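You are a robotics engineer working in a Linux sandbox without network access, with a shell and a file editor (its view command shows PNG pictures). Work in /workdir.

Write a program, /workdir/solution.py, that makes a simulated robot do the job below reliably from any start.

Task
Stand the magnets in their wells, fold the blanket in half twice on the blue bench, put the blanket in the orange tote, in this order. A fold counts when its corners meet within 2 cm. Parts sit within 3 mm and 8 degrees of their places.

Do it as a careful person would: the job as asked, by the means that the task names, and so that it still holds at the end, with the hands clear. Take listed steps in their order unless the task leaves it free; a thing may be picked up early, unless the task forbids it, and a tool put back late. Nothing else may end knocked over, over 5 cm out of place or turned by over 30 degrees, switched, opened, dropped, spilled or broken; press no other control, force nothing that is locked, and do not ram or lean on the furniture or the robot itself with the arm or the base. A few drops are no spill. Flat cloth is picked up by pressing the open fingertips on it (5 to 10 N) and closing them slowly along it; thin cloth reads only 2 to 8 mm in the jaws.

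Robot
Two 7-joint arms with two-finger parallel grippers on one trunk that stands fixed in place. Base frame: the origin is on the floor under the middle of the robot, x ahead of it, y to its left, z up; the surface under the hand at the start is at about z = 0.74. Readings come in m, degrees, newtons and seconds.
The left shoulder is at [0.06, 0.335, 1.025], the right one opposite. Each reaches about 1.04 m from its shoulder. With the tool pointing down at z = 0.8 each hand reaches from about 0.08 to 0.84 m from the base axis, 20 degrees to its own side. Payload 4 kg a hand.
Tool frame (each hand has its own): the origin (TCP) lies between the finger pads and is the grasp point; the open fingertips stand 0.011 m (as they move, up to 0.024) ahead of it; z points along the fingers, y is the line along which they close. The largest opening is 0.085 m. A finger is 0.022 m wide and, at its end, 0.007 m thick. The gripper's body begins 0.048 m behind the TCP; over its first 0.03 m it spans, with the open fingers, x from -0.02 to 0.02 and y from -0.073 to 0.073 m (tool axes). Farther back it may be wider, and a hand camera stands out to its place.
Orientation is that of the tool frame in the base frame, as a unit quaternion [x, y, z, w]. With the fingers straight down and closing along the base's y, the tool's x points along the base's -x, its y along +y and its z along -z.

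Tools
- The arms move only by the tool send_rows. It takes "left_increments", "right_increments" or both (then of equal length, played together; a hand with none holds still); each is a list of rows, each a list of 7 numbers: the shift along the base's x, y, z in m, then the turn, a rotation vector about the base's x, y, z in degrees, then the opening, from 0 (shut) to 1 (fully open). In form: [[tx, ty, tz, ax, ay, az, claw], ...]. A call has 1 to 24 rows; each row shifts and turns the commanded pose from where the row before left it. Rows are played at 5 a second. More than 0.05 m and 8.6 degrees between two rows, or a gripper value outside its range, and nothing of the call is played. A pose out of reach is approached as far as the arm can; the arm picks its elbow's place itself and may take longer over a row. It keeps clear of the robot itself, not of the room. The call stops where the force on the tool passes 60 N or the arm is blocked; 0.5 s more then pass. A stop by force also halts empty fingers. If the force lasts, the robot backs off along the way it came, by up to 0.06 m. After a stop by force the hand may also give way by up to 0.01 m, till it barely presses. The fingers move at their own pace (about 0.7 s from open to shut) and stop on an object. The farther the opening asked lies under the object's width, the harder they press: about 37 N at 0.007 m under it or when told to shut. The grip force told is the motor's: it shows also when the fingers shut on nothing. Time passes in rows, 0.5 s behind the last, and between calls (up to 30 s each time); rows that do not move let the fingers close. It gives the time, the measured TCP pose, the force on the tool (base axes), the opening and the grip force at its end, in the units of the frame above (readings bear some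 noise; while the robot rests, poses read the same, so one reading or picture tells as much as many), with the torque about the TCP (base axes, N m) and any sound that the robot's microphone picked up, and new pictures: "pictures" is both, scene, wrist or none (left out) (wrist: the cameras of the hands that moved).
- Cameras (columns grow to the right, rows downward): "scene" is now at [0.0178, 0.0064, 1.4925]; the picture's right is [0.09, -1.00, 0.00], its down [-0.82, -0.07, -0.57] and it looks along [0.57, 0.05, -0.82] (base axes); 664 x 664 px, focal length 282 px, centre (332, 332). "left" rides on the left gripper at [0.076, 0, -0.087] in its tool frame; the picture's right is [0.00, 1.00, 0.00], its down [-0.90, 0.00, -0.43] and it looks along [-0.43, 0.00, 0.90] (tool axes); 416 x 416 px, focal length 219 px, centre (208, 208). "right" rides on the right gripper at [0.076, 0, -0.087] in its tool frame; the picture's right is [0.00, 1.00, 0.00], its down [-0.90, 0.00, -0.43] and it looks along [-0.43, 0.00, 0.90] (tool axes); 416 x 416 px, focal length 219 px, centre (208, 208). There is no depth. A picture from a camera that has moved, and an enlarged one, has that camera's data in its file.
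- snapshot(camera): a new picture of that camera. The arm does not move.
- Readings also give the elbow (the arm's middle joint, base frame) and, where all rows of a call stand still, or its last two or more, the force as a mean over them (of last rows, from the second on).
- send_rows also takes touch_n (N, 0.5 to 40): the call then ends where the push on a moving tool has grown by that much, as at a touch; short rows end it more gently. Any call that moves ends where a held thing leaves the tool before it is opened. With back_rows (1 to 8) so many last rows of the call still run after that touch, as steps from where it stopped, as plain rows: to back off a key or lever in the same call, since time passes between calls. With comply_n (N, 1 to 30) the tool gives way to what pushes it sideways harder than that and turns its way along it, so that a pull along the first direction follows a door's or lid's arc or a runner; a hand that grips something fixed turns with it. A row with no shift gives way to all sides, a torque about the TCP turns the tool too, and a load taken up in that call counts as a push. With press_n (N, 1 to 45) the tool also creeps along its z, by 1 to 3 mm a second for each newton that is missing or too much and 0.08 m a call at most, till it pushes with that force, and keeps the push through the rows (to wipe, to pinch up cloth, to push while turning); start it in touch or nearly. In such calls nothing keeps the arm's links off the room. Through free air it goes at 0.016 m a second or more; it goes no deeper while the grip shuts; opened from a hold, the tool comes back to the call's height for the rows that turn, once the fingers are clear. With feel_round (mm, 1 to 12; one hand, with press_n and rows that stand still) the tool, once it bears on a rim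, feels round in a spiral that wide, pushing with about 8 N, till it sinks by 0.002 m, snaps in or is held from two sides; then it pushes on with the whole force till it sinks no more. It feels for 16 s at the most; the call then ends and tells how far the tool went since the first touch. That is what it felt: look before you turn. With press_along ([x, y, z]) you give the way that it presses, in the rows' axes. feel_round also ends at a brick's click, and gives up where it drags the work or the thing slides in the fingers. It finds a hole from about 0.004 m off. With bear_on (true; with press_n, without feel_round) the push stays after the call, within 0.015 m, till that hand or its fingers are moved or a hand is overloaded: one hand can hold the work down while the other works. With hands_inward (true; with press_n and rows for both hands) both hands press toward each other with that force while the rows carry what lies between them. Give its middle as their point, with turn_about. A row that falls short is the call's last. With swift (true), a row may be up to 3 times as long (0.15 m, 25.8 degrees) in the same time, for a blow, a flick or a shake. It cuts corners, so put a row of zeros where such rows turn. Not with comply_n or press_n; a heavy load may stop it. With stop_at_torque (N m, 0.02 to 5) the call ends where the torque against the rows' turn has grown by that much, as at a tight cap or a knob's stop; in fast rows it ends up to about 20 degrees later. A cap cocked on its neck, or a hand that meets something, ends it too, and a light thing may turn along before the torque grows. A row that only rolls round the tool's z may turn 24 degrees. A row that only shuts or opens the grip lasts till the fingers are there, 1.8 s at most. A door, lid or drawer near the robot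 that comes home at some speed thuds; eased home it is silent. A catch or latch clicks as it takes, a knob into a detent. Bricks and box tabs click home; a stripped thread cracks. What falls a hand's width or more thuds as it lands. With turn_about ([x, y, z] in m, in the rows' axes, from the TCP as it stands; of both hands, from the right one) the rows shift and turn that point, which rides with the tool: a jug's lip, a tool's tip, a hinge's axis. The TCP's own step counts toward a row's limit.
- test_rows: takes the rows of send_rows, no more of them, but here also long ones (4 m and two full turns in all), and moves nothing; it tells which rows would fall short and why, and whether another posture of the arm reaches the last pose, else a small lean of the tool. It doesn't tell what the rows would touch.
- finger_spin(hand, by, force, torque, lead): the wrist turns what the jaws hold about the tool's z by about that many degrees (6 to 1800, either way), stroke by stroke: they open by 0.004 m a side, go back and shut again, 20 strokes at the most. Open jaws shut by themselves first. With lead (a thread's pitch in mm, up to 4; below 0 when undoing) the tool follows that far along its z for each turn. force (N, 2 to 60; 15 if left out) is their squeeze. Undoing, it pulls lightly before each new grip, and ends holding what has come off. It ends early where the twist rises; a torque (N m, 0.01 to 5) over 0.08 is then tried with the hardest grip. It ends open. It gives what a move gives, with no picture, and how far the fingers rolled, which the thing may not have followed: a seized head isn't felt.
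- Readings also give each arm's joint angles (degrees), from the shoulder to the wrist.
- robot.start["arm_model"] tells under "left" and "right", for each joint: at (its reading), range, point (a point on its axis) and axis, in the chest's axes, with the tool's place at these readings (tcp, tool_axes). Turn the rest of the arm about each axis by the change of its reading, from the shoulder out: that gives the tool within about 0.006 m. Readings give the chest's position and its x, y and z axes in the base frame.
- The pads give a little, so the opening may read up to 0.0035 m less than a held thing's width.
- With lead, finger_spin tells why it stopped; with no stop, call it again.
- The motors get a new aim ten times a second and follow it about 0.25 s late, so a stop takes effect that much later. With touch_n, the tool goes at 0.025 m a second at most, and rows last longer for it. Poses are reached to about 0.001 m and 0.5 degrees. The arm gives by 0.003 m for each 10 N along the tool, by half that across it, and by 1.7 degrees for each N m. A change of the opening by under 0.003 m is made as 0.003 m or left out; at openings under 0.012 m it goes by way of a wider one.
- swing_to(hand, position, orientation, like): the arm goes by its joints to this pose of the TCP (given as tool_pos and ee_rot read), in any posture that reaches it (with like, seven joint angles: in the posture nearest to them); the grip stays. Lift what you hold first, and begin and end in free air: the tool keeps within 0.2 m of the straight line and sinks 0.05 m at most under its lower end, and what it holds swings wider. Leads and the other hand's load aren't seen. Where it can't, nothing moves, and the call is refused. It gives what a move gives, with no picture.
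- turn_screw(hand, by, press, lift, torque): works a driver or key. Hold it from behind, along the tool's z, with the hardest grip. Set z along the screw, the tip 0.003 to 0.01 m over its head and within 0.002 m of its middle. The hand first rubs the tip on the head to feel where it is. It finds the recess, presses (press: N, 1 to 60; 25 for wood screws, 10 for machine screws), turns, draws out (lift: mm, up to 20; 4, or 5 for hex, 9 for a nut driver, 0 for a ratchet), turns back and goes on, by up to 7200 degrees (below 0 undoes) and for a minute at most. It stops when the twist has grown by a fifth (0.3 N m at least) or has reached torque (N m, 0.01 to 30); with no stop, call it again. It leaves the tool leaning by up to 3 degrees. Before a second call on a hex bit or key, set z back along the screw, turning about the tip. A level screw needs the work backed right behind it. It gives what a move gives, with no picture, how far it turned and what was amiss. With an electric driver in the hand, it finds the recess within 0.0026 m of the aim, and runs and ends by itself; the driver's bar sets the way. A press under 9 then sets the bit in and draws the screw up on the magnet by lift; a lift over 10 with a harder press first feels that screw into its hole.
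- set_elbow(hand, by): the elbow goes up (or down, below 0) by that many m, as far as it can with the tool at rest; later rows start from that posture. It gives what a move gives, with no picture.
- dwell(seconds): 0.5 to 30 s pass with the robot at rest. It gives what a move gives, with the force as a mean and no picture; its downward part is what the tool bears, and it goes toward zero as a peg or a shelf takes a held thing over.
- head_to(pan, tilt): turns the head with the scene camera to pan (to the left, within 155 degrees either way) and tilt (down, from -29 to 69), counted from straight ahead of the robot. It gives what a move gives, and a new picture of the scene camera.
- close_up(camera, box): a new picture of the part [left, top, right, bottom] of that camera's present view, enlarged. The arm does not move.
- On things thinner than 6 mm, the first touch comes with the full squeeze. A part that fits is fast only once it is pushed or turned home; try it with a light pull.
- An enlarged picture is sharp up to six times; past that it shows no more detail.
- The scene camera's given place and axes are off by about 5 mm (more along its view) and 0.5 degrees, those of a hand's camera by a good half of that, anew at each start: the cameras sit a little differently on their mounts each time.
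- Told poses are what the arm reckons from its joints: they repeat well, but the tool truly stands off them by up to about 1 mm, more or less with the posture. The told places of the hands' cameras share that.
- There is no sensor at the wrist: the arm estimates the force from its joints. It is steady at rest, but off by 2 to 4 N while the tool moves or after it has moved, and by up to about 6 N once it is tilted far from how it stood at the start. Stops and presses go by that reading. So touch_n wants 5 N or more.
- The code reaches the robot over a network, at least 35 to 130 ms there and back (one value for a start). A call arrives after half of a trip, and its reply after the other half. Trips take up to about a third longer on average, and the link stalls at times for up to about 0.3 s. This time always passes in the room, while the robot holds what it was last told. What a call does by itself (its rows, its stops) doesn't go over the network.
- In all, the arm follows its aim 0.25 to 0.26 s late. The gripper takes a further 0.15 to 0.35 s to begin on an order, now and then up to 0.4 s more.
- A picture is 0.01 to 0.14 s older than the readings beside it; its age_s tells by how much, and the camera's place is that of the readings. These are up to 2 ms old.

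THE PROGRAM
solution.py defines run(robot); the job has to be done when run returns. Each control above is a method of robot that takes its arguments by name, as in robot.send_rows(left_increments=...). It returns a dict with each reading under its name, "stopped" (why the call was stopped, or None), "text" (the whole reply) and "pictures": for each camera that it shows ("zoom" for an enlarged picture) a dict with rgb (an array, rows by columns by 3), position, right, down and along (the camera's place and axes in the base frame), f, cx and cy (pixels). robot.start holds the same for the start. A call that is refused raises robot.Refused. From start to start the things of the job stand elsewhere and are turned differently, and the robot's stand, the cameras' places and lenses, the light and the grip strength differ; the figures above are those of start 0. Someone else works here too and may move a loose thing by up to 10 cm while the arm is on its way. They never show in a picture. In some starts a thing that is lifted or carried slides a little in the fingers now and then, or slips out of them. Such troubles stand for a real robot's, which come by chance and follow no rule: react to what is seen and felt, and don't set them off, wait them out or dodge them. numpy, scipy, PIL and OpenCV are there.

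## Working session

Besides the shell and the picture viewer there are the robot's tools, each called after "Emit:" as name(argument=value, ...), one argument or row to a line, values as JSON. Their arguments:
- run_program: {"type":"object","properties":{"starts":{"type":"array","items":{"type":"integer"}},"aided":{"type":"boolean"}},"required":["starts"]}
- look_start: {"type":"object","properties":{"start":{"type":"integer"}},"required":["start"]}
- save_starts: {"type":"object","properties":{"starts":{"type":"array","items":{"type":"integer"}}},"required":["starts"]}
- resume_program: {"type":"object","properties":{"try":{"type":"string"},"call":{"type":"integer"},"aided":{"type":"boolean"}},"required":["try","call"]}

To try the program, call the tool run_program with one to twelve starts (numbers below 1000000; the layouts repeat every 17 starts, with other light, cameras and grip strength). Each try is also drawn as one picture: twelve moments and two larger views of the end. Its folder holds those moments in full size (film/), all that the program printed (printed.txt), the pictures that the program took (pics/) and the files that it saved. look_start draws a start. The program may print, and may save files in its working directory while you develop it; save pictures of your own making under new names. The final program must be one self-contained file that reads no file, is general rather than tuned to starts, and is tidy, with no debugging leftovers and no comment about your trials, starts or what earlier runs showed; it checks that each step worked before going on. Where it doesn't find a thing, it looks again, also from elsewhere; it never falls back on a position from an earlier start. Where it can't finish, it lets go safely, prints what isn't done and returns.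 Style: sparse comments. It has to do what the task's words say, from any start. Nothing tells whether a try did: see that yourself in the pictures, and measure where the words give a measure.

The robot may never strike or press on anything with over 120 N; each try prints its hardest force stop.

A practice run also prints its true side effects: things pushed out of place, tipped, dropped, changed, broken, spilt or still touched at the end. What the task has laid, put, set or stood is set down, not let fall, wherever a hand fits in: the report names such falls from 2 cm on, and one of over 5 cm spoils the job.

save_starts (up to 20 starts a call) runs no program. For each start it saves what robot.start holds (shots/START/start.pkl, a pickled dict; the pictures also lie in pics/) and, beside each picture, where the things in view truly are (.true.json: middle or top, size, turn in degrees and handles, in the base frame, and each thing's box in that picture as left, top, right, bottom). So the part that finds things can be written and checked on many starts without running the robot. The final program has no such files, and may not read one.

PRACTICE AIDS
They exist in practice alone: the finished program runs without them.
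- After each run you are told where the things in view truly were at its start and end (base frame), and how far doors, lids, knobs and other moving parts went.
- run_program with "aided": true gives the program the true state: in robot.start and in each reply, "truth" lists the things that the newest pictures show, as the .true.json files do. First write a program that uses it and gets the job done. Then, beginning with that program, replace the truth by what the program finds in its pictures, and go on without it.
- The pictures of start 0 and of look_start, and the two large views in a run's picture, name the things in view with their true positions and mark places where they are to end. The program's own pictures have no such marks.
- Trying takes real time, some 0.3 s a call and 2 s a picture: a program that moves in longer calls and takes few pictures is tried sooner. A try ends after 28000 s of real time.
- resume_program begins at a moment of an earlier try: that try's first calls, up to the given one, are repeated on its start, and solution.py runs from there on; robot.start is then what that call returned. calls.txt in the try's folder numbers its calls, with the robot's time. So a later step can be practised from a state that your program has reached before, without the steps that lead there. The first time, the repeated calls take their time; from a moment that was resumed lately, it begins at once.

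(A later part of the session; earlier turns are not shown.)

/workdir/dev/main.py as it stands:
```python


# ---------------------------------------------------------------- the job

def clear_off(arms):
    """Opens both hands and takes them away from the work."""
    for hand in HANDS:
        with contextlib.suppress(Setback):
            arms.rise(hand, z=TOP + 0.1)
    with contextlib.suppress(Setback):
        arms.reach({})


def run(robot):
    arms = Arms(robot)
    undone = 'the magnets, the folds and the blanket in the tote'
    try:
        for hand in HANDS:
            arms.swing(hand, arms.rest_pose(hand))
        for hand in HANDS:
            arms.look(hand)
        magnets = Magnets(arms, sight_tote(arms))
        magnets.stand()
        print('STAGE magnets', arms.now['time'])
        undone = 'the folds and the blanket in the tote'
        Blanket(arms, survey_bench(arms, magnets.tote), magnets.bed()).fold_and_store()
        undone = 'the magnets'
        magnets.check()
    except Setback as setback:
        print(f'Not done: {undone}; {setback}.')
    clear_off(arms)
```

```bash
cd /workdir; wc -l dev/core.py dev/room.py dev/magnets.py dev/cloth.py dev/main.py; cat dev/core.py
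```

```text
  526 dev/core.py
  146 dev/room.py
  243 dev/magnets.py
  729 dev/cloth.py
   31 dev/main.py
 1675 total
"""Stand the magnets in their wells, fold the blanket twice, and lay it in the tote."""
import collections
import contextlib
import itertools
import math

import cv2
import numpy as np
from scipy import ndimage, optimize
from scipy.spatial.transform import Rotation

HANDS = ('left', 'right')
SIDE = {'left': 1, 'right': -1}
OTHER = {'left': 'right', 'right': 'left'}
UP = np.array([0.0, 0.0, 1.0])

SHOULDER = {h: np.array([0.06, 0.335 * SIDE[h], 1.025]) for h in HANDS}
UPPER_ARM, FOREARM, WRIST_TO_TIP = 0.421, 0.314, 0.333
TIP = 0.024
STROKE = 0.085
TOP = 0.74
BENCH_TINT = np.array([0.75, 0.91, 1.0])


class Setback(Exception):
    """A step did not work out."""


# ---------------------------------------------------------------- geometry
# A pose is [x, y, z, heading, tilt, bank]: the place of the shut fingertips, the way the hand's
# camera faces, and how far the fingers point from straight down to that way and to its right.

def norm(v):
    return np.linalg.norm(v, axis=-1)


def unit(v):
    return v / norm(v)[..., None]


def way(degrees):
    a = np.radians(degrees)
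    return np.stack([np.cos(a), np.sin(a), np.zeros_like(a)], -1)


def heading(v):
    return np.degrees(np.arctan2(v[..., 1], v[..., 0]))


def wrap(degrees):
    return (degrees + 180) % 360 - 180


def at(p, z):
    q = np.array(p, float)
    q[..., 2] = z
    return q


class Frame:
    """A place and a way on the bench top; several at once if they are arrays."""

    def __init__(self, origin, az):
        self.origin, self.az = origin, np.asarray(az, float)
        self.ahead, self.left = way(az), way(az + 90)

    def __call__(self, ahead, left=0.0, up=0.0):
        return self.origin + ahead * self.ahead + left * self.left + up * UP

    def __getitem__(self, index):
        return Frame(self.origin[index], self.az[index])

    def shifted(self, ahead, up=0.0):
        return Frame(self(ahead, 0, up), self.az)

    def turned(self, by):
        return Frame(self.origin, self.az + by)

    def box(self, length, width):
        return np.array([self(a * length / 2, s * width / 2) for a in (-1, -0.5, 0, 0.5, 1) for s in (-1, -0.5, 0, 0.5, 1)])

    def local(self, points):
        d = points[..., :3] - self.origin
        return d @ self.ahead, d @ self.left


def grid(centre, radius, cell):
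    ticks = np.arange(-radius, radius, cell)
    return centre + np.stack([*np.meshgrid(ticks, ticks, indexing='ij'), np.zeros((len(ticks),) * 2)], -1)


def pose(p, az, tilt, bank=0):
    p = np.asarray(p, float)
    return np.stack(np.broadcast_arrays(p[..., 0], p[..., 1], p[..., 2], az, tilt, bank), -1)


def moved(q, by):
    return q + np.concatenate([by, np.zeros_like(by)], -1)


def axes(q):
    t, b = np.radians(q[..., 4:5]), np.radians(q[..., 5:6])
    f, down = way(q[..., 3]), way(q[..., 3] - 90) * np.sin(b) - UP * np.cos(b)
    x, z = f * np.cos(t) - down * np.sin(t), f * np.sin(t) + down * np.cos(t)
    return x, np.cross(z, x), z


def rotation(q):
    return Rotation.from_matrix(np.stack(axes(q), -1))


def outward(hand, p):
    return heading(p[..., :3] - SHOULDER[hand])


def joints(hand, q):
    """Wrist and raised elbow for a pose."""
    wrist = q[..., :3] - WRIST_TO_TIP * axes(q)[2]
    span = norm(wrist - SHOULDER[hand])[..., None]
    along = (wrist - SHOULDER[hand]) / span
    foot = np.clip((UPPER_ARM ** 2 - FOREARM ** 2 + span ** 2) / (2 * span), 0, UPPER_ARM)
    lift = unit(UP - along[..., 2:] * along)
    return wrist, SHOULDER[hand] + foot * along + np.sqrt(UPPER_ARM ** 2 - foot ** 2) * lift


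def posture(hand, q):
    """Rough joint angles for a pose, with the elbow up."""
    wrist, elbow = joints(hand, q)
    az = outward(hand, wrist)
    upper, fore, tool = (math.degrees(math.atan2(v @ way(az), v[2])) % 360
                         for v in (elbow - SHOULDER[hand], wrist - elbow, axes(q)[2]))
    roll = SIDE[hand] * (az - heading(axes(q)[1]) - 90)
    return [float(wrap(a)) for a in (-SIDE[hand] * az, upper, 0, fore - upper, 0, max(wrap(tool - fore), 10), roll)]


def strain(hand, q):
    """0 where the arm is at ease, 1 near the end of a joint's range."""
    wrist, elbow = joints(hand, q)
    span = norm(wrist - SHOULDER[hand])
    bend = np.degrees(np.arccos(np.clip((unit(wrist - elbow) * axes(q)[2]).sum(-1), -1, 1)))
    turn = np.abs(wrap(q[..., 3] - outward(hand, wrist)))
    lead = ((elbow - SHOULDER[hand]) * way(outward(hand, wrist))).sum(-1)
    parts = [(span - 0.63) / 0.09, (span - 0.7) / 0.01, (0.36 - span) / 0.09, (0.3 - span) / 0.02,
             (bend - 85) / 40, (bend - 108) / 5, (turn - 100) / 50, (0.06 - lead) / 0.08]
    return sum(np.maximum(p, 0) ** 2 for p in parts)


def straightness(hand, q):
    """Grows as the wrist nears its straight posture, where it may flip over."""
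    wrist, elbow = joints(hand, q)
    out = way(outward(hand, wrist))
    fore, tool = (np.degrees(np.arctan2((v * out).sum(-1), -v[..., 2])) for v in (wrist - elbow, axes(q)[2]))
    return (np.maximum(20 - (fore - tool), 0) / 50) ** 2


def choices(hand, p, az=None, tilt=25, tilts=(0, 40), swing=0, roll=0):
    """Poses at each point p round the wished heading and tilt, and their costs."""
    p = np.asarray(p, float)
    az = outward(hand, p) if az is None else np.broadcast_to(az, p.shape[:-1])
    grid = np.meshgrid(np.arange(-swing, swing + 1, 15), np.arange(tilts[0], tilts[1] + 1, 10 if roll else 5),
                       np.arange(-roll, roll + 1, 15))
    turns, leans, rolls = (a.ravel() for a in grid)
    q = pose(p[..., None, :], az[..., None] + turns, leans, rolls)
    return q, strain(hand, q) + straightness(hand, q) + (turns / 150) ** 2 + ((leans - tilt) / 80) ** 2 + (rolls / 45) ** 2


def pick(poses, index):
    return np.take_along_axis(poses, index[..., None, None], -2)[..., 0, :]


def easiest(hand, p, *wishes, **freedom):
    """The least strained of the choices, and its cost."""
    q, cost = choices(hand, p, *wishes, **freedom)
    return pick(q, cost.argmin(-1)), cost.min(-1)


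def resting(hand, focus):
    """A pose out of the way of work at a point."""
    p = SHOULDER[hand] + 0.5 * way(outward(hand, focus) + SIDE[hand] * 40)
    return pose(at(p, 1.06), outward(hand, p), 25)


def screened(across, down):
    """How far bearings from a hand's camera lie outside its picture, and how far behind its open fingers."""
    outside = np.maximum(np.maximum(abs(across), -down) - 0.87, down - 0.56)
    return np.maximum(outside, 0), np.clip(np.minimum(down - 0.1, abs(across) - 0.28), 0, 0.1)


def sightings(hand, points):
    """Poses from which the hand's camera shows some points closely and steeply, and their costs."""
    centre = points.mean(0)
    ups, backs, turns, leans = (a.ravel() for a in np.meshgrid(
        np.arange(0.15, 0.47, 0.035), np.arange(-0.04, 0.29, 0.04), np.arange(-45, 46, 15), np.arange(0, 61, 6)))
    az = outward(hand, centre) + turns
    q = pose(centre + ups[:, None] * UP - backs[:, None] * way(az), az, leans)
    x, y, z = axes(q)
    rays = points[:, None] - (q[:, :3] + 0.076 * x - 0.111 * z)
    depth, across, down = ((rays * axis).sum(-1) for axis in (0.9 * z - 0.43 * x, y, -0.9 * x - 0.43 * z))
    outside, shaded = screened(across / np.maximum(depth, 0.01), down / np.maximum(depth, 0.01))
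    blur = (rays ** 2).sum(-1) / -rays[..., 2]
    return q, (strain(hand, q) + straightness(hand, q) + (turns / 120) ** 2
               + 30 * outside.max(0) + 8 * shaded.max(0) + 20 * shaded.mean(0) + 3 * blur.max(0))


def in_reach(hand, q):
    """The pose, drawn back toward the shoulder if it is too far out."""
    wrist = joints(hand, q)[0]
    return moved(q, -max(norm(wrist - SHOULDER[hand]) - 0.7, 0) * way(outward(hand, wrist)))


HAND_BALLS = np.array([  # tool x, tool y, distance behind the tips, radius
    [0, 0, 0.02, 0.022], [0, 0.04, 0.075, 0.03], [0, -0.04, 0.075, 0.03], [0, 0, 0.13, 0.045],
    [0.076, 0, 0.125, 0.03], [0.06, 0, 0.175, 0.045], [0, 0, 0.2, 0.045], [0, 0, 0.27, 0.045], [0, 0, 0.333, 0.055]])
RADII = np.r_[HAND_BALLS[:, 3], np.full(7, 0.055)]


def balls(hand, q):
    x, y, z = (a[..., None, :] for a in axes(q))
    wrist, elbow = (a[..., None, :] for a in joints(hand, q))
    s = np.array([0.25, 0.5, 0.75, 1.0])[:, None]
    b = HAND_BALLS
    return np.concatenate([q[..., None, :3] + b[:, :1] * x + b[:, 1:2] * y - b[:, 2:3] * z,
                           wrist + s * (elbow - wrist), elbow + s[:3] * (SHOULDER[hand] - elbow)], -2)


def clearance(poses):
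    """Free space between the two arms."""
    a, b = (balls(h, poses[h]) for h in HANDS)
    squares = (a * a).sum(-1)[..., :, None] + (b * b).sum(-1)[..., None, :] - 2 * a @ b.swapaxes(-1, -2)
    return (np.sqrt(abs(squares)) - (RADII[:, None] + RADII)).min((-1, -2))


# ---------------------------------------------------------------- pictures

Patch = collections.namedtuple('Patch', 'middle radius roundness points')


def rings(mask):
    """The outlines of a mask's patches as (column, row), largest first."""
    found = cv2.findContours(mask.astype(np.uint8), cv2.RETR_EXTERNAL, cv2.CHAIN_APPROX_NONE)[0]
    return [ring[:, 0] for ring in sorted(found, key=cv2.contourArea, reverse=True)]


def filled(ring, like):
    return cv2.fillPoly(np.zeros(like.shape, np.uint8), [ring], 1) > 0


class View:
    def __init__(self, picture, gain=1.0, shift=(0, 0, 0)):
        self.rgb = np.asarray(picture['rgb'])
        self.axes = np.array([picture['right'], picture['down'], picture['along']], float)
        self.place = np.asarray(picture['position'], float) + shift @ self.axes
        self.f = picture['f']
        self.centre = np.array([picture['cx'], picture['cy']]) - 0.5
        soft = cv2.GaussianBlur(self.rgb.astype(np.float32), (0, 0), 0.8) * gain + 2
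        self.r, self.g, self.b = np.moveaxis(soft, -1, 0)

    def pixel(self, points):
        d = (points - self.place) @ self.axes.T
        return self.centre + self.f * d[..., :2] / np.maximum(d[..., 2:], 1e-3)

    def shows(self, points, border=6):
        px = self.pixel(points)
        return ((px > border) & (px < self.rgb.shape[0] - border)).all(-1)

    def unscreened(self, points):
        """Whether a hand's camera sees points past the fingers."""
        across, down = np.moveaxis((self.pixel(points) - self.centre) / self.f, -1, 0)
        return sum(screened(across, down)) < 0.03

    def ray(self, pixels):
        d = (np.asarray(pixels, float) - self.centre) / self.f
        return d @ self.axes[:2] + self.axes[2]

    def ground(self, pixels, z=TOP):
        ray = self.ray(pixels)
        return self.place + ray * (z - self.place[2]) / np.minimum(ray[..., 2:], -0.05)

    def sample(self, image, points, outside=0.0):
        px = self.pixel(points)
        return ndimage.map_coordinates(image.astype(np.float32), [px[..., 1], px[..., 0]], order=1, cval=outside)

    def yellow(self):
        return (self.b < 0.8 * self.g) & (self.g > 0.73 * self.r) & (self.g < 0.99 * self.r) & (self.r > 35)

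    def orange(self):
        return (self.g < 0.7 * self.r) & (self.b < 0.9 * self.g) & (self.r > 60)

    def pale_blue(self):
        tinted = (self.r < 0.84 * self.b) & (self.g > 0.83 * self.b) & (self.g < 0.99 * self.b) & (self.g > 65)
        return tinted & (self.g > 0.68 * np.median(self.g[tinted])) if tinted.any() else tinted

    def deep_blue(self):
        return (self.r < 0.6 * self.b) & (self.g < 0.78 * self.b) & (self.b > 45)

    def patches(self, mask, z):
        """The patches of a mask, laid onto a level."""
        labels, _ = ndimage.label(mask)
        for pixels in ndimage.value_indices(labels, ignore_value=0).values():
            points = self.ground(np.stack(pixels[::-1], -1), z)
            areas = ((points - self.place) @ self.axes[2]) ** 3 / (self.f ** 2 * (self.place[2] - z))
            middle = np.average(points, 0, areas)
            radius = math.sqrt(abs(areas.sum()) / math.pi)
            yield Patch(middle, radius, radius / max(norm(points - middle).max(), radius), points)

    def white_balance(self):
        """Gains that give the bench, the bluest wide surface, its true tint."""
        lit = np.stack([self.r, self.g, self.b], -1)[(self.g > 60) & (self.b < 250)]
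        tint = lit[:, 0] / lit[:, 2]
        gain = BENCH_TINT / np.median(lit[tint < 1.08 * np.percentile(tint, 4)], 0)
        return gain / gain[1]

    def mount_error(self, tcp, turn, gap):
        """How far the camera sits off its told place, from the open fingers' outline; None if that is not clear."""
        pads = tcp + turn.apply([[x, s * gap / 2, z] for s in (-1, 1)
                                 for x, z in ((0.011, 0.011), (-0.011, 0.011), (-0.011, -0.02))])
        px = self.pixel(pads).reshape(2, 3, 2)
        rows = np.arange(int(px[0, 0, 1]) + 14, int(px[0, 1, 1]) + 26)
        edges = []
        for (column, _), s in zip(px[:, 1], (-1, 1)):
            columns = int(column) + s * np.arange(-14, 28)
            strip = self.rgb[rows[:, None], columns].sum(-1).astype(float)
            level = (strip[:, :4].mean(1) + np.percentile(strip, 15, axis=1)) / 2
            first = np.maximum((strip < level[:, None]).argmax(1), 1)
            light, dark = (strip[np.arange(len(rows)), first + k] for k in (-1, 0))
            edges.append(columns[first] - s * (level - dark) / np.maximum(light - dark, 1))

        def misfit(shift):
            outline = self.pixel(pads - shift @ self.axes).reshape(2, 3, 2)
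            return np.concatenate([np.interp(rows, p[:, 1], p[:, 0]) - e for p, e in zip(outline, edges)])

        fit = optimize.least_squares(misfit, np.zeros(3), x_scale=0.001, loss='cauchy', f_scale=0.5)
        return fit.x if np.percentile(abs(fit.fun), 90) < 0.8 else None


# ---------------------------------------------------------------- motion

class Arms:
    def __init__(self, robot):
        self.robot = robot
        self.now = robot.start
        self.claw = {h: 1.0 for h in HANDS}
        self.gain, self.shift = {}, {}
        scene = View(robot.start['pictures']['scene'])
        self.focus = scene.ground(scene.centre)

    def call(self, name, **arguments):
        try:
            reply = getattr(self.robot, name)(**arguments)
        except self.robot.Refused as refusal:
            raise Setback(f'{name} was refused: {refusal}') from refusal
        if 'left_tool_pos' in reply:
            self.now = reply
        return reply

    def look(self, camera, reply=None):
        """A camera's view, from a reply if it holds one; the camera is calibrated as soon as a view allows it."""
        if not reply or camera not in reply['pictures']:
            reply = self.call('snapshot', camera=camera)
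        picture = reply['pictures'][camera]
        if camera not in self.gain:
            self.gain[camera] = View(picture).white_balance()
        if camera in HANDS and camera not in self.shift and reply is self.now and self.gap(camera) > STROKE - 0.0005:
            shift = View(picture).mount_error(self.now[camera + '_tool_pos'], self.turned(camera), self.gap(camera))
            print('shift', camera, shift, self.gain[camera])
            if shift is not None:
                self.shift[camera] = shift
        return View(picture, self.gain[camera], self.shift.get(camera, (0, 0, 0)))

    def gap(self, hand):
        return self.now[hand + '_finger_gap']

    def holds(self, hand):
        return self.claw[hand] == 0 and self.gap(hand) > 0.001

    def turned(self, hand):
        return Rotation.from_quat(self.now[hand + '_ee_rot'])

    def tip(self, hand):
        return np.array(self.now[hand + '_tool_pos']) + self.turned(hand).apply([0, 0, TIP])

    def pose(self, hand):
        x, y, z = self.turned(hand).as_matrix().T
        az = heading(y) + 90
        tilt = math.degrees(math.atan2(z @ way(az), x @ way(az)))
        return pose(self.tip(hand), wrap(az), tilt, math.degrees(math.asin(y[2])))

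    def play(self, rows, pictures='none', **options):
        count = len(next(iter(rows.values())))
        for i in range(0, count, 24):
            part = {h + '_increments': np.asarray(r[i:i + 24], float).tolist() for h, r in rows.items()}
            reply = self.call('send_rows', pictures=pictures if i + 24 >= count else 'none', **part, **options)
            if reply['stopped']:
                break
        return reply

    def route(self, ways, step=0.045, ease=False):
        """Poses of both hands, row by row, along the given waypoints."""
        knots = {}
        for h, points in ways.items():
            k = np.array([self.pose(h), *points])
            out = outward(h, k)
            k[:, 3] = out + wrap(k[:, 3] - out)
            knots[h] = k
        legs = [np.diff(k, axis=0) for k in knots.values()]
        length = np.max([np.maximum(norm(d[:, :3]) / step, norm(d[:, 3:]) / 7.5) for d in legs], 0)
        marks = np.r_[0, np.cumsum(length + 1e-6)]
        pace = np.ones(math.ceil(marks[-1]))
        if ease and len(pace) > 1:
            pace = np.r_[0.25, 0.6, pace[1:], 0.6, 0.25]
        times = np.r_[0, np.cumsum(pace)] / pace.sum() * marks[-1]
        return {h: np.stack([np.interp(times, marks, k[:, i]) for i in range(6)], 1) for h, k in knots.items()}

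    def room(self, track):
        """Free space between the arms at each row of a route."""
        return clearance({h: track.get(h, self.pose(h)) for h in HANDS})

    def glide(self, ways, step=0.045, rest=0, ease=True, pictures='none', **options):
        """Moves the hands together through their waypoints, and checks that they got there."""
        track = self.route(ways, step, ease)
        room = self.room(track)
        if room[1:].min() < min(0.0, room[0] - 0.003):
            raise Setback('the arms would meet')
        rows = {}
        for h, q in track.items():
            turn = Rotation.concatenate([self.turned(h), rotation(q[1:])])
            place = q[:, :3] - turn.apply([0, 0, TIP])
            steps = np.c_[np.diff(place, axis=0), (turn[1:] * turn[:-1].inv()).as_rotvec(degrees=True)]
            steps[:, 3:] /= np.maximum(norm(steps[:, 3:]) / 8.5, 1)[:, None]
            steps = np.r_[steps, np.zeros((rest, 6))]
            rows[h] = np.c_[steps, np.full(len(steps), self.claw[h])]
        reply = self.play(rows, pictures, **options)
        if not options and any(norm(self.tip(h) - q[-1, :3]) > 0.02 for h, q in track.items()):
            raise Setback('a hand did not get to its place')
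        return reply

    def go(self, hand, *points, **options):
        return self.glide({hand: points}, **options)

    def view_from(self, hand, *points, rest=0):
        return self.look(hand, self.go(hand, *points, rest=rest, pictures='wrist'))

    def swing(self, hand, q):
        """Goes by the joints, to a posture with the elbow up and the wrist mid-range."""
        turn = rotation(q)
        self.call('swing_to', hand=hand, position=(q[:3] - turn.apply([0, 0, TIP])).tolist(),
                  orientation=turn.as_quat().tolist(), like=posture(hand, q))
        if norm(self.tip(hand) - q[:3]) > 0.02:
            raise Setback('a hand did not get to its place')

    def at_ease(self, hand):
        angles = self.now[hand + '_joint angles']
        sag = norm(self.now[hand + '_elbow'] - joints(hand, self.pose(hand))[1])
        return sag < 0.12 and angles[5] > 0 and max(abs(angles[2]), abs(angles[4])) < 80

    def grip(self, hands, opening):
        for h in hands:
            self.claw[h] = min(opening / STROKE, 1.0)
        self.play({h: [[0] * 6 + [self.claw[h]]] for h in hands})

    def rest_pose(self, hand):
        return resting(hand, self.focus)

    def rise(self, *hands, z=0.88):
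        low = {h: [in_reach(h, at(self.pose(h), z))] for h in hands if self.tip(h)[2] < z - 0.01}
        if low:
            self.glide(low)

    def withdraw(self, hand):
        """One hand opens and goes to its rest."""
        if self.claw[hand] < 1:
            self.grip([hand], STROKE)
        self.rise(hand, z=0.92)
        if not self.at_ease(hand):
            self.swing(hand, self.rest_pose(hand))
        elif norm(self.tip(hand) - self.rest_pose(hand)[:3]) > 0.01:
            self.go(hand, self.rest_pose(hand))

    def tight(self, goals):
        """Whether the arms would come close on their direct ways."""
        room = self.room(self.route({h: [goals[h]] for h in HANDS}))
        return room.min() < min(0.04, room[0] - 0.005, room[-1] - 0.005)

    def first(self, goals):
        """The hand that should lead if the two go to their goals one after the other."""
        return max(HANDS, key=lambda h: self.room(self.route(
            {h: [goals[h]] * 2, OTHER[h]: [self.pose(OTHER[h]), goals[OTHER[h]]]})).clip(max=0.05).min())

    def reach(self, goals, pictures='none'):
        """Takes the open hands to their poses or else their rests; by way of these if they are in each other's way."""
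        for h in HANDS:
            self.claw[h] = 1.0
        rests = {h: self.rest_pose(h) for h in HANDS}
        goals = rests | goals
        cramped = [h for h in HANDS if not self.at_ease(h)]
        if cramped or self.tight(goals):
            self.rise(*HANDS)
            leader = self.first(rests)
            for h in (leader, OTHER[leader]):
                (self.swing if h in cramped else self.go)(h, rests[h])
        if self.tight(goals):
            leader = self.first(goals)
            self.go(leader, goals[leader])
        moving = [h for h in HANDS if norm(self.tip(h) - goals[h][:3]) > 0.005 or self.gap(h) < STROKE - 0.003
                  or (self.turned(h).inv() * rotation(goals[h])).magnitude() > 0.03]
        return self.glide({h: [goals[h]] for h in moving or HANDS}, pictures=pictures)

    def view_at(self, hand, q):
        return self.look(hand, self.reach({hand: q}, 'wrist'))

    def overlook(self, points):
        """A view of some points from above, by the hand that gets it more easily."""
        options = []
        for h in HANDS:
            q, cost = sightings(h, points)
            q, cost = q[cost.argsort()[:200]], np.sort(cost)[:200]
            cost += 5 * (clearance({h: q, OTHER[h]: self.rest_pose(OTHER[h])}) < 0.06)
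            options.append((cost.min(), h, q[cost.argmin()]))
        self.rise(*HANDS, z=TOP + 0.08)
        return self.view_at(*min(options)[1:])


def nearer(point):
    """The hand that gets to a point more easily."""
    return min(HANDS, key=lambda h: easiest(h, point, tilts=(0, 40 + 100 * (point[2] - TOP)))[1]
               + 0.2 * norm(point - SHOULDER[h]))
```

```bash
cd /workdir; cat dev/room.py; cat dev/magnets.py; cat dev/main.py
```

```text
# ---------------------------------------------------------------- the tote and the bench

RIM, FLOOR = 0.032, 0.004


class Tote(Frame):
    """The tote's middle and long axis, as one view shows them."""

    def __init__(self, view, az):
        ring = next(iter(rings(view.orange())), None)
        if ring is None:
            raise Setback('the tote is not in view')
        rim = view.ground(ring, TOP + RIM)
        centre, size, turn = cv2.minAreaRect(rim[:, :2].astype(np.float32))
        self.width, self.length = sorted(size)
        if not 0.12 < self.width < self.length < 0.6:
            raise Setback('the tote is not in view')
        turn += 90 * (size[0] < size[1])
        super().__init__(np.r_[centre, TOP], az + wrap(2 * (turn - az)) / 2)
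        hull = cv2.contourArea(cv2.convexHull(rim[:, :2].astype(np.float32)))
        self.whole = view.shows(rim, 3).all() and ring[:, 1].max() < 0.81 * len(view.rgb) and hull > 0.94 * self.width * self.length

    def outside(self, points):
        """How far points lie outside the rim."""
        ahead, left = self.local(points)
        return np.maximum(abs(ahead) - self.length / 2, abs(left) - self.width / 2)

    def divider(self, wells):
        """Where along the tote the wall behind the row of wells stands, given where that is."""
        return 2 * wells - math.copysign(self.length / 2, wells)


def sight_tote(arms):
    """The tote as the scene camera shows it."""
    view = arms.look('scene')
    pan = float(heading(view.axes[2]))
    for turn in (35, -35, 70, -70, 0):
        try:
            return Tote(view, pan)
        except Setback:
            view = arms.look('scene', arms.call('head_to', pan=pan + turn, tilt=50))
    raise Setback('the tote was not found')


def survey_tote(arms, tote):
    """The tote and a view of it from above."""
    for margin in (0.07, 0.12, 0.18, 0.12):
        view = arms.overlook(tote.shifted(0, RIM).box(tote.length + margin, tote.width + margin))
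        try:
            tote = Tote(view, tote.az)
        except Setback:
            arms.reach({})
            tote = sight_tote(arms)
            continue
        print('tote', tote.origin, tote.az, tote.length, tote.width, tote.whole)
        if tote.whole:
            return tote, view
    raise Setback('got no clear view of the tote')


class Bench:
    """A map of the blue bench: its near edge, the blanket's place, and the room round that."""
    CELL, RADIUS = 0.005, 0.9

    def __init__(self, views, centre, tote):
        self.tote = tote
        self.cells = cells = grid(at(centre, TOP), self.RADIUS, self.CELL)
        blue = ndimage.binary_opening(np.any([v.sample(v.pale_blue(), cells) > 0.5 for v in views], 0), iterations=2)
        if not blue.any():
            raise Setback('the bench is not in view')
        ring = rings(ndimage.binary_closing(blue, iterations=4))[0]
        hull = filled(cv2.convexHull(ring), blue)
        yellow = np.any([v.sample(v.yellow(), cells) > 0.5 for v in views], 0) & hull & ~blue
        heap = next(iter(rings(ndimage.binary_opening(yellow, iterations=2))), None)
        if heap is None:
            raise Setback('the blanket is not in view')
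        heap = filled(heap, blue)
        self.heap = cells[heap].mean(0)
        free = (blue | ndimage.binary_dilation(heap, iterations=4)) & hull
        free = ~ndimage.binary_opening(~free, iterations=2, border_value=1) | (tote.outside(cells) < 0.03) & hull
        self.space = self.CELL * (ndimage.distance_transform_edt(free) - ndimage.distance_transform_edt(~free) - 2)
        self.clutter = self.CELL * ndimage.distance_transform_edt(~ndimage.binary_opening(hull & ~free, iterations=3))
        self.front = self.near_edge(ring)
        self.ahead = self.front.ahead
        self.depth = self.front.local(cells[hull])[0].max()
        spots = cells[::3, ::3].reshape(-1, 3)
        self.spots = spots[(self.room(spots) > 0.012) & (norm(spots - self.heap) < 0.55)]
        self.middle = self.spots[self.room(self.spots).argmax()]

    def near_edge(self, ring):
        rim = self.cells[ring[:, 1], ring[:, 0]]
        corners = cv2.approxPolyDP(cv2.convexHull(ring), 3, True)[:, 0]
        corners = self.cells[corners[:, 1], corners[:, 0]]
        sides = [line(a, b) for a, b in zip(corners, np.roll(corners, 1, 0))]
        sides = [Frame(f.origin, f.az + 180 * (f.local(self.heap)[0] < 0)) for f in sides]
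        f = max(sides, key=lambda f: (f.origin @ f.ahead > 0) * (abs(f.local(rim)[0]) < 0.015).sum())
        ahead, left = f.local(rim[abs(f.local(rim)[0]) < 0.02])
        slope, offset = np.polyfit(left, ahead, 1)
        return Frame(f(offset + 2 * self.CELL), wrap(f.az - math.degrees(slope)))

    def read(self, field, points):
        index = (points[..., :2] - self.cells[0, 0, :2]) / self.CELL
        values = ndimage.map_coordinates(field, index.reshape(-1, 2).T, order=1, mode='nearest')
        return values.reshape(index.shape[:-1])

    def room(self, points):
        """How far points lie from anything that is not free bench."""
        return np.minimum(self.read(self.space, points), self.tote.outside(points))

    def crowding(self, points):
        """A cost for cloth that is drawn along close by the tote or other things."""
        return (np.maximum(0.07 - np.minimum(self.read(self.clutter, points), self.tote.outside(points)), 0).max(0) / 0.025) ** 2

    def headroom(self, centres, radii):
        """How far some balls keep from what stands on the bench and from the wall behind it."""
        outside = self.tote.outside(centres)
        floor = np.where(abs(outside) < 0.7 * radii + 0.004, RIM + 0.004, (outside < 0) * 0.008)
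        wall = self.depth - 0.05 - self.front.local(centres)[0]
        floor = np.where(self.read(self.clutter, centres) < radii + 0.01, np.where(wall < 0.22, 0.3, 0.13), floor)
        return (np.minimum(centres[..., 2] - TOP - floor, wall) - radii).min(-1)

    def edge(self, margin):
        """Frames along the near edge that have free bench to both sides."""
        along = self.front.local(self.heap)[1] + np.arange(-0.5, 0.5, 0.01)[:, None]
        room = np.min([self.room(self.front(a, along + s * margin)) for a in (0.04, 0.14, 0.24) for s in (-1, 0, 1)], 0)
        along = along[room >= min(room.max(), 0.004)]
        return Frame(self.front(0, along), np.full(len(along), self.front.az))


def line(left, right):
    return Frame((left + right) / 2, heading(left - right) - 90)


def survey_bench(arms, tote):
    """Maps the bench from the head and both hands; the head turns for more views if need be."""
    reply = arms.reach({}, pictures='both')
    views = [arms.look(camera, reply) for camera in ('scene', *HANDS)]
    for turn in (35, -35, 0):
        with contextlib.suppress(Setback):
            bench = Bench(views, arms.focus, tote)
            arms.focus = bench.middle
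            return bench
        views.append(arms.look('scene', arms.call('head_to', pan=float(heading(tote.origin)) + turn, tilt=50)))
    raise Setback('the blanket was not found on the blue bench')


# ---------------------------------------------------------------- the magnets

KNOB, KNOB_LEVEL, WELL, WELL_DEPTH, WELL_LEVEL = 0.011, 0.029, 0.017, 0.01, 0.011
CARRY = 0.047


def knobs(view, level=KNOB_LEVEL):
    return [p for p in view.patches(view.deep_blue(), TOP + level) if 0.65 * KNOB < p.radius < 1.6 * KNOB]


def wells(view):
    red = view.r - (view.g + view.b) / 2
    floors = (view.r > 1.2 * view.g) & (red > 15) & (red > 0.45 * ndimage.maximum_filter(red, 7))
    return [p for p in view.patches(floors, TOP + WELL_LEVEL) if 0.75 * WELL < p.radius < 1.2 * WELL and p.roundness > 0.75]


def apart(a, b):
    return norm((a - b)[..., :2])


def nearest(patches, point):
    best = min(patches, key=lambda p: apart(p.middle, point), default=None)
    if best is None or apart(best.middle, point) > 0.02:
        raise Setback('a magnet or a well is not where it was seen')
    return best


def lying_way(knob):
    """The way from the stem to the knob of a magnet that lies on its side."""
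    spread = knob.points - knob.middle
    along, across = np.linalg.svd(spread, full_matrices=False)[2][:2]
    return along * np.sign((spread @ along) @ (spread @ across) ** 2)


def gripping(point, az, tilt, foot):
    """The pose in which the fingertips hold the knob of a magnet that stands at a point."""
    q = pose(at(point, TOP + foot + KNOB_LEVEL), az, tilt)
    return moved(q, 0.011 * axes(q)[2])


def peering(point, az, tilt):
    """A pose from which the hand's camera looks steeply down on a point, past the fingers."""
    q = pose(at(point, TOP + 0.075), az, np.minimum(tilt, 30))
    x, _, z = axes(q)
    slant = np.radians(np.clip(0, q[..., 4:5] - 20, q[..., 4:5] + 8))
    return moved(q, at(0.111 * z - 0.076 * x, 0) - 0.15 * np.tan(slant) * way(q[..., 3]))


class Magnets:
    def __init__(self, arms, tote):
        self.arms, self.tote = arms, tote
        self.seats = []

    def loose(self, view):
        """The magnets in view that have not been stood in a well."""
        return [p.middle for p in knobs(view) if self.tote.outside(p.middle) < 0.25
                and all(apart(p.middle, self.tote(*seat)) > 0.01 for seat in self.seats)]

    def survey(self):
        """The loose magnets and the empty wells."""
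        self.tote, view = survey_tote(self.arms, self.tote)
        seen = [p.middle for p in knobs(view, FLOOR + KNOB_LEVEL)]
        self.seats = [seat for seat in self.seats if any(apart(p, self.tote(*seat)) < 0.006 for p in seen)]
        print('survey', len(self.seats), np.array(self.loose(view)).ravel(), len(wells(view)))
        return self.loose(view), [p.middle for p in wells(view) if self.tote.outside(p.middle) < -WELL]

    def search(self):
        """Looks for loose magnets all round the tote."""
        for ahead, left in ((0.2, 0), (-0.25, 0), (0, -0.25), (0, 0.3), (0.25, -0.2), (0.25, 0.3)):
            view = self.arms.overlook(Frame(self.tote(ahead, left), self.tote.az).box(0.3, 0.3))
            loose = [p for p in self.loose(view) if self.tote.outside(p) > 0]
            if loose:
                return loose
        return []

    def foot(self, magnet):
        return FLOOR * (self.tote.outside(magnet) < 0)

    def effort(self, hand, q):
        idle = OTHER[hand]
        return (strain(hand, q) + straightness(hand, q) + (wrap(q[..., 3] - outward(hand, q)) / 250) ** 2
                + 5 * (clearance({hand: q, idle: self.arms.rest_pose(idle)}) < 0.08))

    def plan(self, magnet, well, others):
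        """The hand, its tilt, and its headings at the magnet and at the well."""
        tote, tilts = self.tote, np.arange(-25, 41, 5)
        picks = gripping(magnet, (tote.az + np.arange(0, 360, 15))[:, None], tilts, 0)
        drops = gripping(well, (tote.az + np.arange(0, 360, 90))[:, None], tilts, FLOOR)
        x, y, z = (a[..., None, :] for a in axes(picks))
        edges = np.array(list(itertools.product((-0.011, 0, 0.011), (-0.028, -0.018, 0.018, 0.028), (0, 0.02))))
        fingers = picks[..., None, :3] + edges[:, :1] * x + edges[:, 1:2] * y - edges[:, 2:] * z
        divider = abs(tote.local(fingers)[0] - tote.divider(tote.local(well)[0])) + np.maximum(tote.outside(fingers), 0)
        room = np.min([abs(tote.outside(fingers)), divider, *(apart(fingers, p) - KNOB for p in others)], 0).min(-1)
        plans = []
        for h in HANDS:
            pick_cost, drop_cost = (self.effort(h, q) + strain(h, peering(p, q[..., 3], tilts))
                                    for q, p in ((picks, magnet), (drops, well)))
            pick_cost += (np.maximum(0.012 - room, 0) / 0.008) ** 2
            drop_cost[1::2] += 0.15
            cost = pick_cost.min(0) + drop_cost.min(0) + (tilts / 45) ** 2
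            i = cost.argmin()
            plans.append((cost[i], h, tilts[i], picks[pick_cost[:, i].argmin(), i, 3], drops[drop_cost[:, i].argmin(), i, 3]))
        print('plan', min(plans))
        return min(plans)[1:]

    def calibrate(self, hand):
        for spot in (self.tote(0.1, 0.25), self.tote(0.05), self.tote(0, 0.2), self.tote(0.3, 0.2)):
            if hand not in self.arms.shift:
                self.arms.view_at(hand, easiest(hand, at(spot, TOP + 0.1) - 0.03 * way(outward(hand, spot)), tilts=(0, 70))[0])

    def carry(self, hand, *points, **options):
        self.arms.go(hand, *points, **options)
        if not self.arms.holds(hand):
            raise Setback('the magnet slipped out')

    def grasp(self, hand, q):
        """Comes down round the knob and grips it."""
        arms = self.arms
        arms.go(hand, moved(q, 0.045 * UP), moved(q, 0.028 * UP))
        arms.go(hand, q, step=0.005, ease=False, touch_n=8)
        if arms.tip(hand)[2] > q[2] + 0.011:
            raise Setback('something is in the way of the fingers')
        arms.grip([hand], 0)
        print('miss', q[:3] - arms.tip(hand), arms.gap(hand))
        if not KNOB < arms.gap(hand) < 2.4 * KNOB:
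            raise Setback('missed the magnet')

    def lower(self, hand, q):
        """Comes down toward a pose until the magnet bears on something; gives the height that is left."""
        self.carry(hand, moved(q, -0.008 * UP), step=0.0025, ease=False, touch_n=7)
        return self.arms.tip(hand)[2] - q[2]

    def bring(self, hand, q, up=0.02):
        """Carries the magnet over the tote's rim, and down to just above a pose."""
        here = self.arms.pose(hand)
        z = max(here[2], q[2] + CARRY - FLOOR)
        self.carry(hand, moved(here, (z - here[2]) * UP), moved(q, (z - q[2]) * UP), step=0.035)
        self.carry(hand, moved(q, up * UP), step=0.005, ease=False, touch_n=8)

    def set_upright(self, hand, view, magnet):
        """Lays a tipped magnet out on the tote's floor, where there is room to turn it onto its base."""
        arms, foot = self.arms, self.foot(magnet)
        knob = nearest(knobs(view, foot + KNOB), magnet)
        axis = lying_way(knob)
        flips, tilts = np.array([0, 180])[:, None, None], np.arange(0, 31, 10)[:, None]
        ways = self.tote.az + np.arange(0, 360, 15)
        spots = self.tote(0, 0, FLOOR) + 0.06 * way(ways)
        start = pose(at(knob.middle + 0.004 * axis, TOP + foot + 0.004), heading(axis) + flips, tilts)
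        start[..., 2] += KNOB * np.sin(np.radians(tilts))
        rest = pose(spots, ways + flips, tilts)
        rest[..., 2] = start[..., 2] - foot + FLOOR
        under, over = pose(spots + 0.006 * UP, ways, -25), pose(spots + 0.03 * UP, ways, 55)
        cost = sum(self.effort(hand, q) for q in (start, rest, under, over)) + (tilts / 30) ** 2
        i, j, k = np.unravel_index(cost.argmin(), cost.shape)
        print('upright', cost.min(), knob.middle, axis, start[i, j, 0], rest[i, j, k])
        arms.claw[hand] = 0.04 / STROKE
        self.grasp(hand, start[i, j, 0])
        self.bring(hand, rest[i, j, k], 0.008)
        self.lower(hand, rest[i, j, k])
        arms.grip([hand], 0.04)
        arms.rise(hand, z=TOP + 0.06)
        knob = nearest(knobs(arms.view_from(hand, peering(spots[k], ways[k], 0), rest=2), FLOOR + KNOB), spots[k])
        axis = lying_way(knob)
        self.grasp(hand, pose(at(knob.middle + 0.002 * axis, under[k, 2]), heading(axis), -25))
        self.bring(hand, over[k], 0.014)
        self.lower(hand, over[k])
        arms.grip([hand], 0.045)

    def insert(self, hand, q):
        """Lowers the held magnet into a well, trying round the aim if it lands on the rim."""
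        self.bring(hand, q, WELL_DEPTH + 0.005)
        for offset in (np.zeros(3), *0.0017 * way(q[3] + np.array([0, 180, 60, 240, 120, 300]))):
            if offset.any():
                self.carry(hand, moved(self.arms.pose(hand), 0.004 * UP), moved(q, offset + (WELL_DEPTH + 0.005) * UP))
            height = self.lower(hand, moved(q, offset))
            print('height', height, q[:3] - self.arms.tip(hand))
            if height < 0.7 * WELL_DEPTH:
                return
        raise Setback('the magnet did not go into its well')

    def move(self, magnet, well, others):
        """Looks closely at the well and at the magnet, and brings the one into the other."""
        arms, foot = self.arms, self.foot(magnet)
        hand, tilt, pick_az, drop_az = self.plan(magnet, well, others)
        self.calibrate(hand)
        arms.reach({hand: moved(peering(well, drop_az, tilt), 0.04 * UP)})
        arms.claw[hand] = (0.031 if foot else 0.036) / STROKE
        grip = None
        try:
            if well is not magnet:
                well = nearest(wells(arms.view_from(hand, peering(well, drop_az, tilt), rest=2)), well).middle
            view = arms.view_from(hand, peering(magnet, pick_az, tilt), rest=2)
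            knob = nearest(knobs(view, foot + KNOB_LEVEL), magnet)
            print('knob', knob.middle, knob.radius, knob.roundness, 'well', well)
            if knob.roundness < 0.84:
                return self.set_upright(hand, view, knob.middle)
            q = gripping(knob.middle, pick_az, tilt, foot)
            self.grasp(hand, q)
            grip = arms.pose(hand)
            ahead = (q - grip)[:3] @ way(pick_az)
            if well is magnet:
                grip = pose(self.tote(0, 0, grip[2] - TOP), pick_az, tilt)
                raise Setback('a magnet covers the last well')
            self.insert(hand, gripping(well - ahead * way(drop_az), drop_az, tilt, FLOOR + grip[2] - q[2]))
            self.seats.append(self.tote.local(well))
        except Setback as setback:
            print('setback', setback)
            if arms.holds(hand):
                grip = pose(self.tote(0, 0, 0.03), *arms.pose(hand)[3:]) if grip is None else grip
                self.bring(hand, grip, 0.012)
                self.lower(hand, moved(grip, -0.015 * UP))
        finally:
            arms.grip([hand], max(0.031, arms.gap(hand)))
            arms.rise(hand, z=TOP + 0.08)

    def stand(self):
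        """Stands magnets in the wells until all are full."""
        for _ in range(20):
            loose, empty = self.survey()
            empty = empty or [p for p in loose if self.tote.outside(p) < 0]
            if self.seats and not empty:
                return
            loose = loose or self.search()
            if not loose or not empty:
                break
            magnet = min(loose, key=self.tote.outside)
            others = [p for p in loose if p is not magnet] + [self.tote(*seat) for seat in self.seats]
            with contextlib.suppress(Setback):
                self.move(magnet, max(empty, key=lambda p: apart(p, magnet)), others)
        raise Setback('not every well has its magnet')

    def check(self):
        count = len(self.seats)
        self.survey()
        if len(self.seats) < count:
            raise Setback('a magnet has left its well')

    def bed(self):
        """Where along the tote the middle of its large compartment lies."""
        wells = np.mean(self.seats, 0)[0]
        return (self.tote.divider(wells) - math.copysign(self.tote.length / 2, wells)) / 2


# ---------------------------------------------------------------- the job

def clear_off(arms):
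    """Opens both hands and takes them away from the work."""
    for hand in HANDS:
        with contextlib.suppress(Setback):
            arms.rise(hand, z=TOP + 0.1)
    with contextlib.suppress(Setback):
        arms.reach({})


def run(robot):
    arms = Arms(robot)
    undone = 'the magnets, the folds and the blanket in the tote'
    try:
        for hand in HANDS:
            arms.swing(hand, arms.rest_pose(hand))
        for hand in HANDS:
            arms.look(hand)
        magnets = Magnets(arms, sight_tote(arms))
        magnets.stand()
        print('STAGE magnets', arms.now['time'])
        undone = 'the folds and the blanket in the tote'
        Blanket(arms, survey_bench(arms, magnets.tote), magnets.bed()).fold_and_store()
        undone = 'the magnets'
        magnets.check()
    except Setback as setback:
        print(f'Not done: {undone}; {setback}.')
    clear_off(arms)
```

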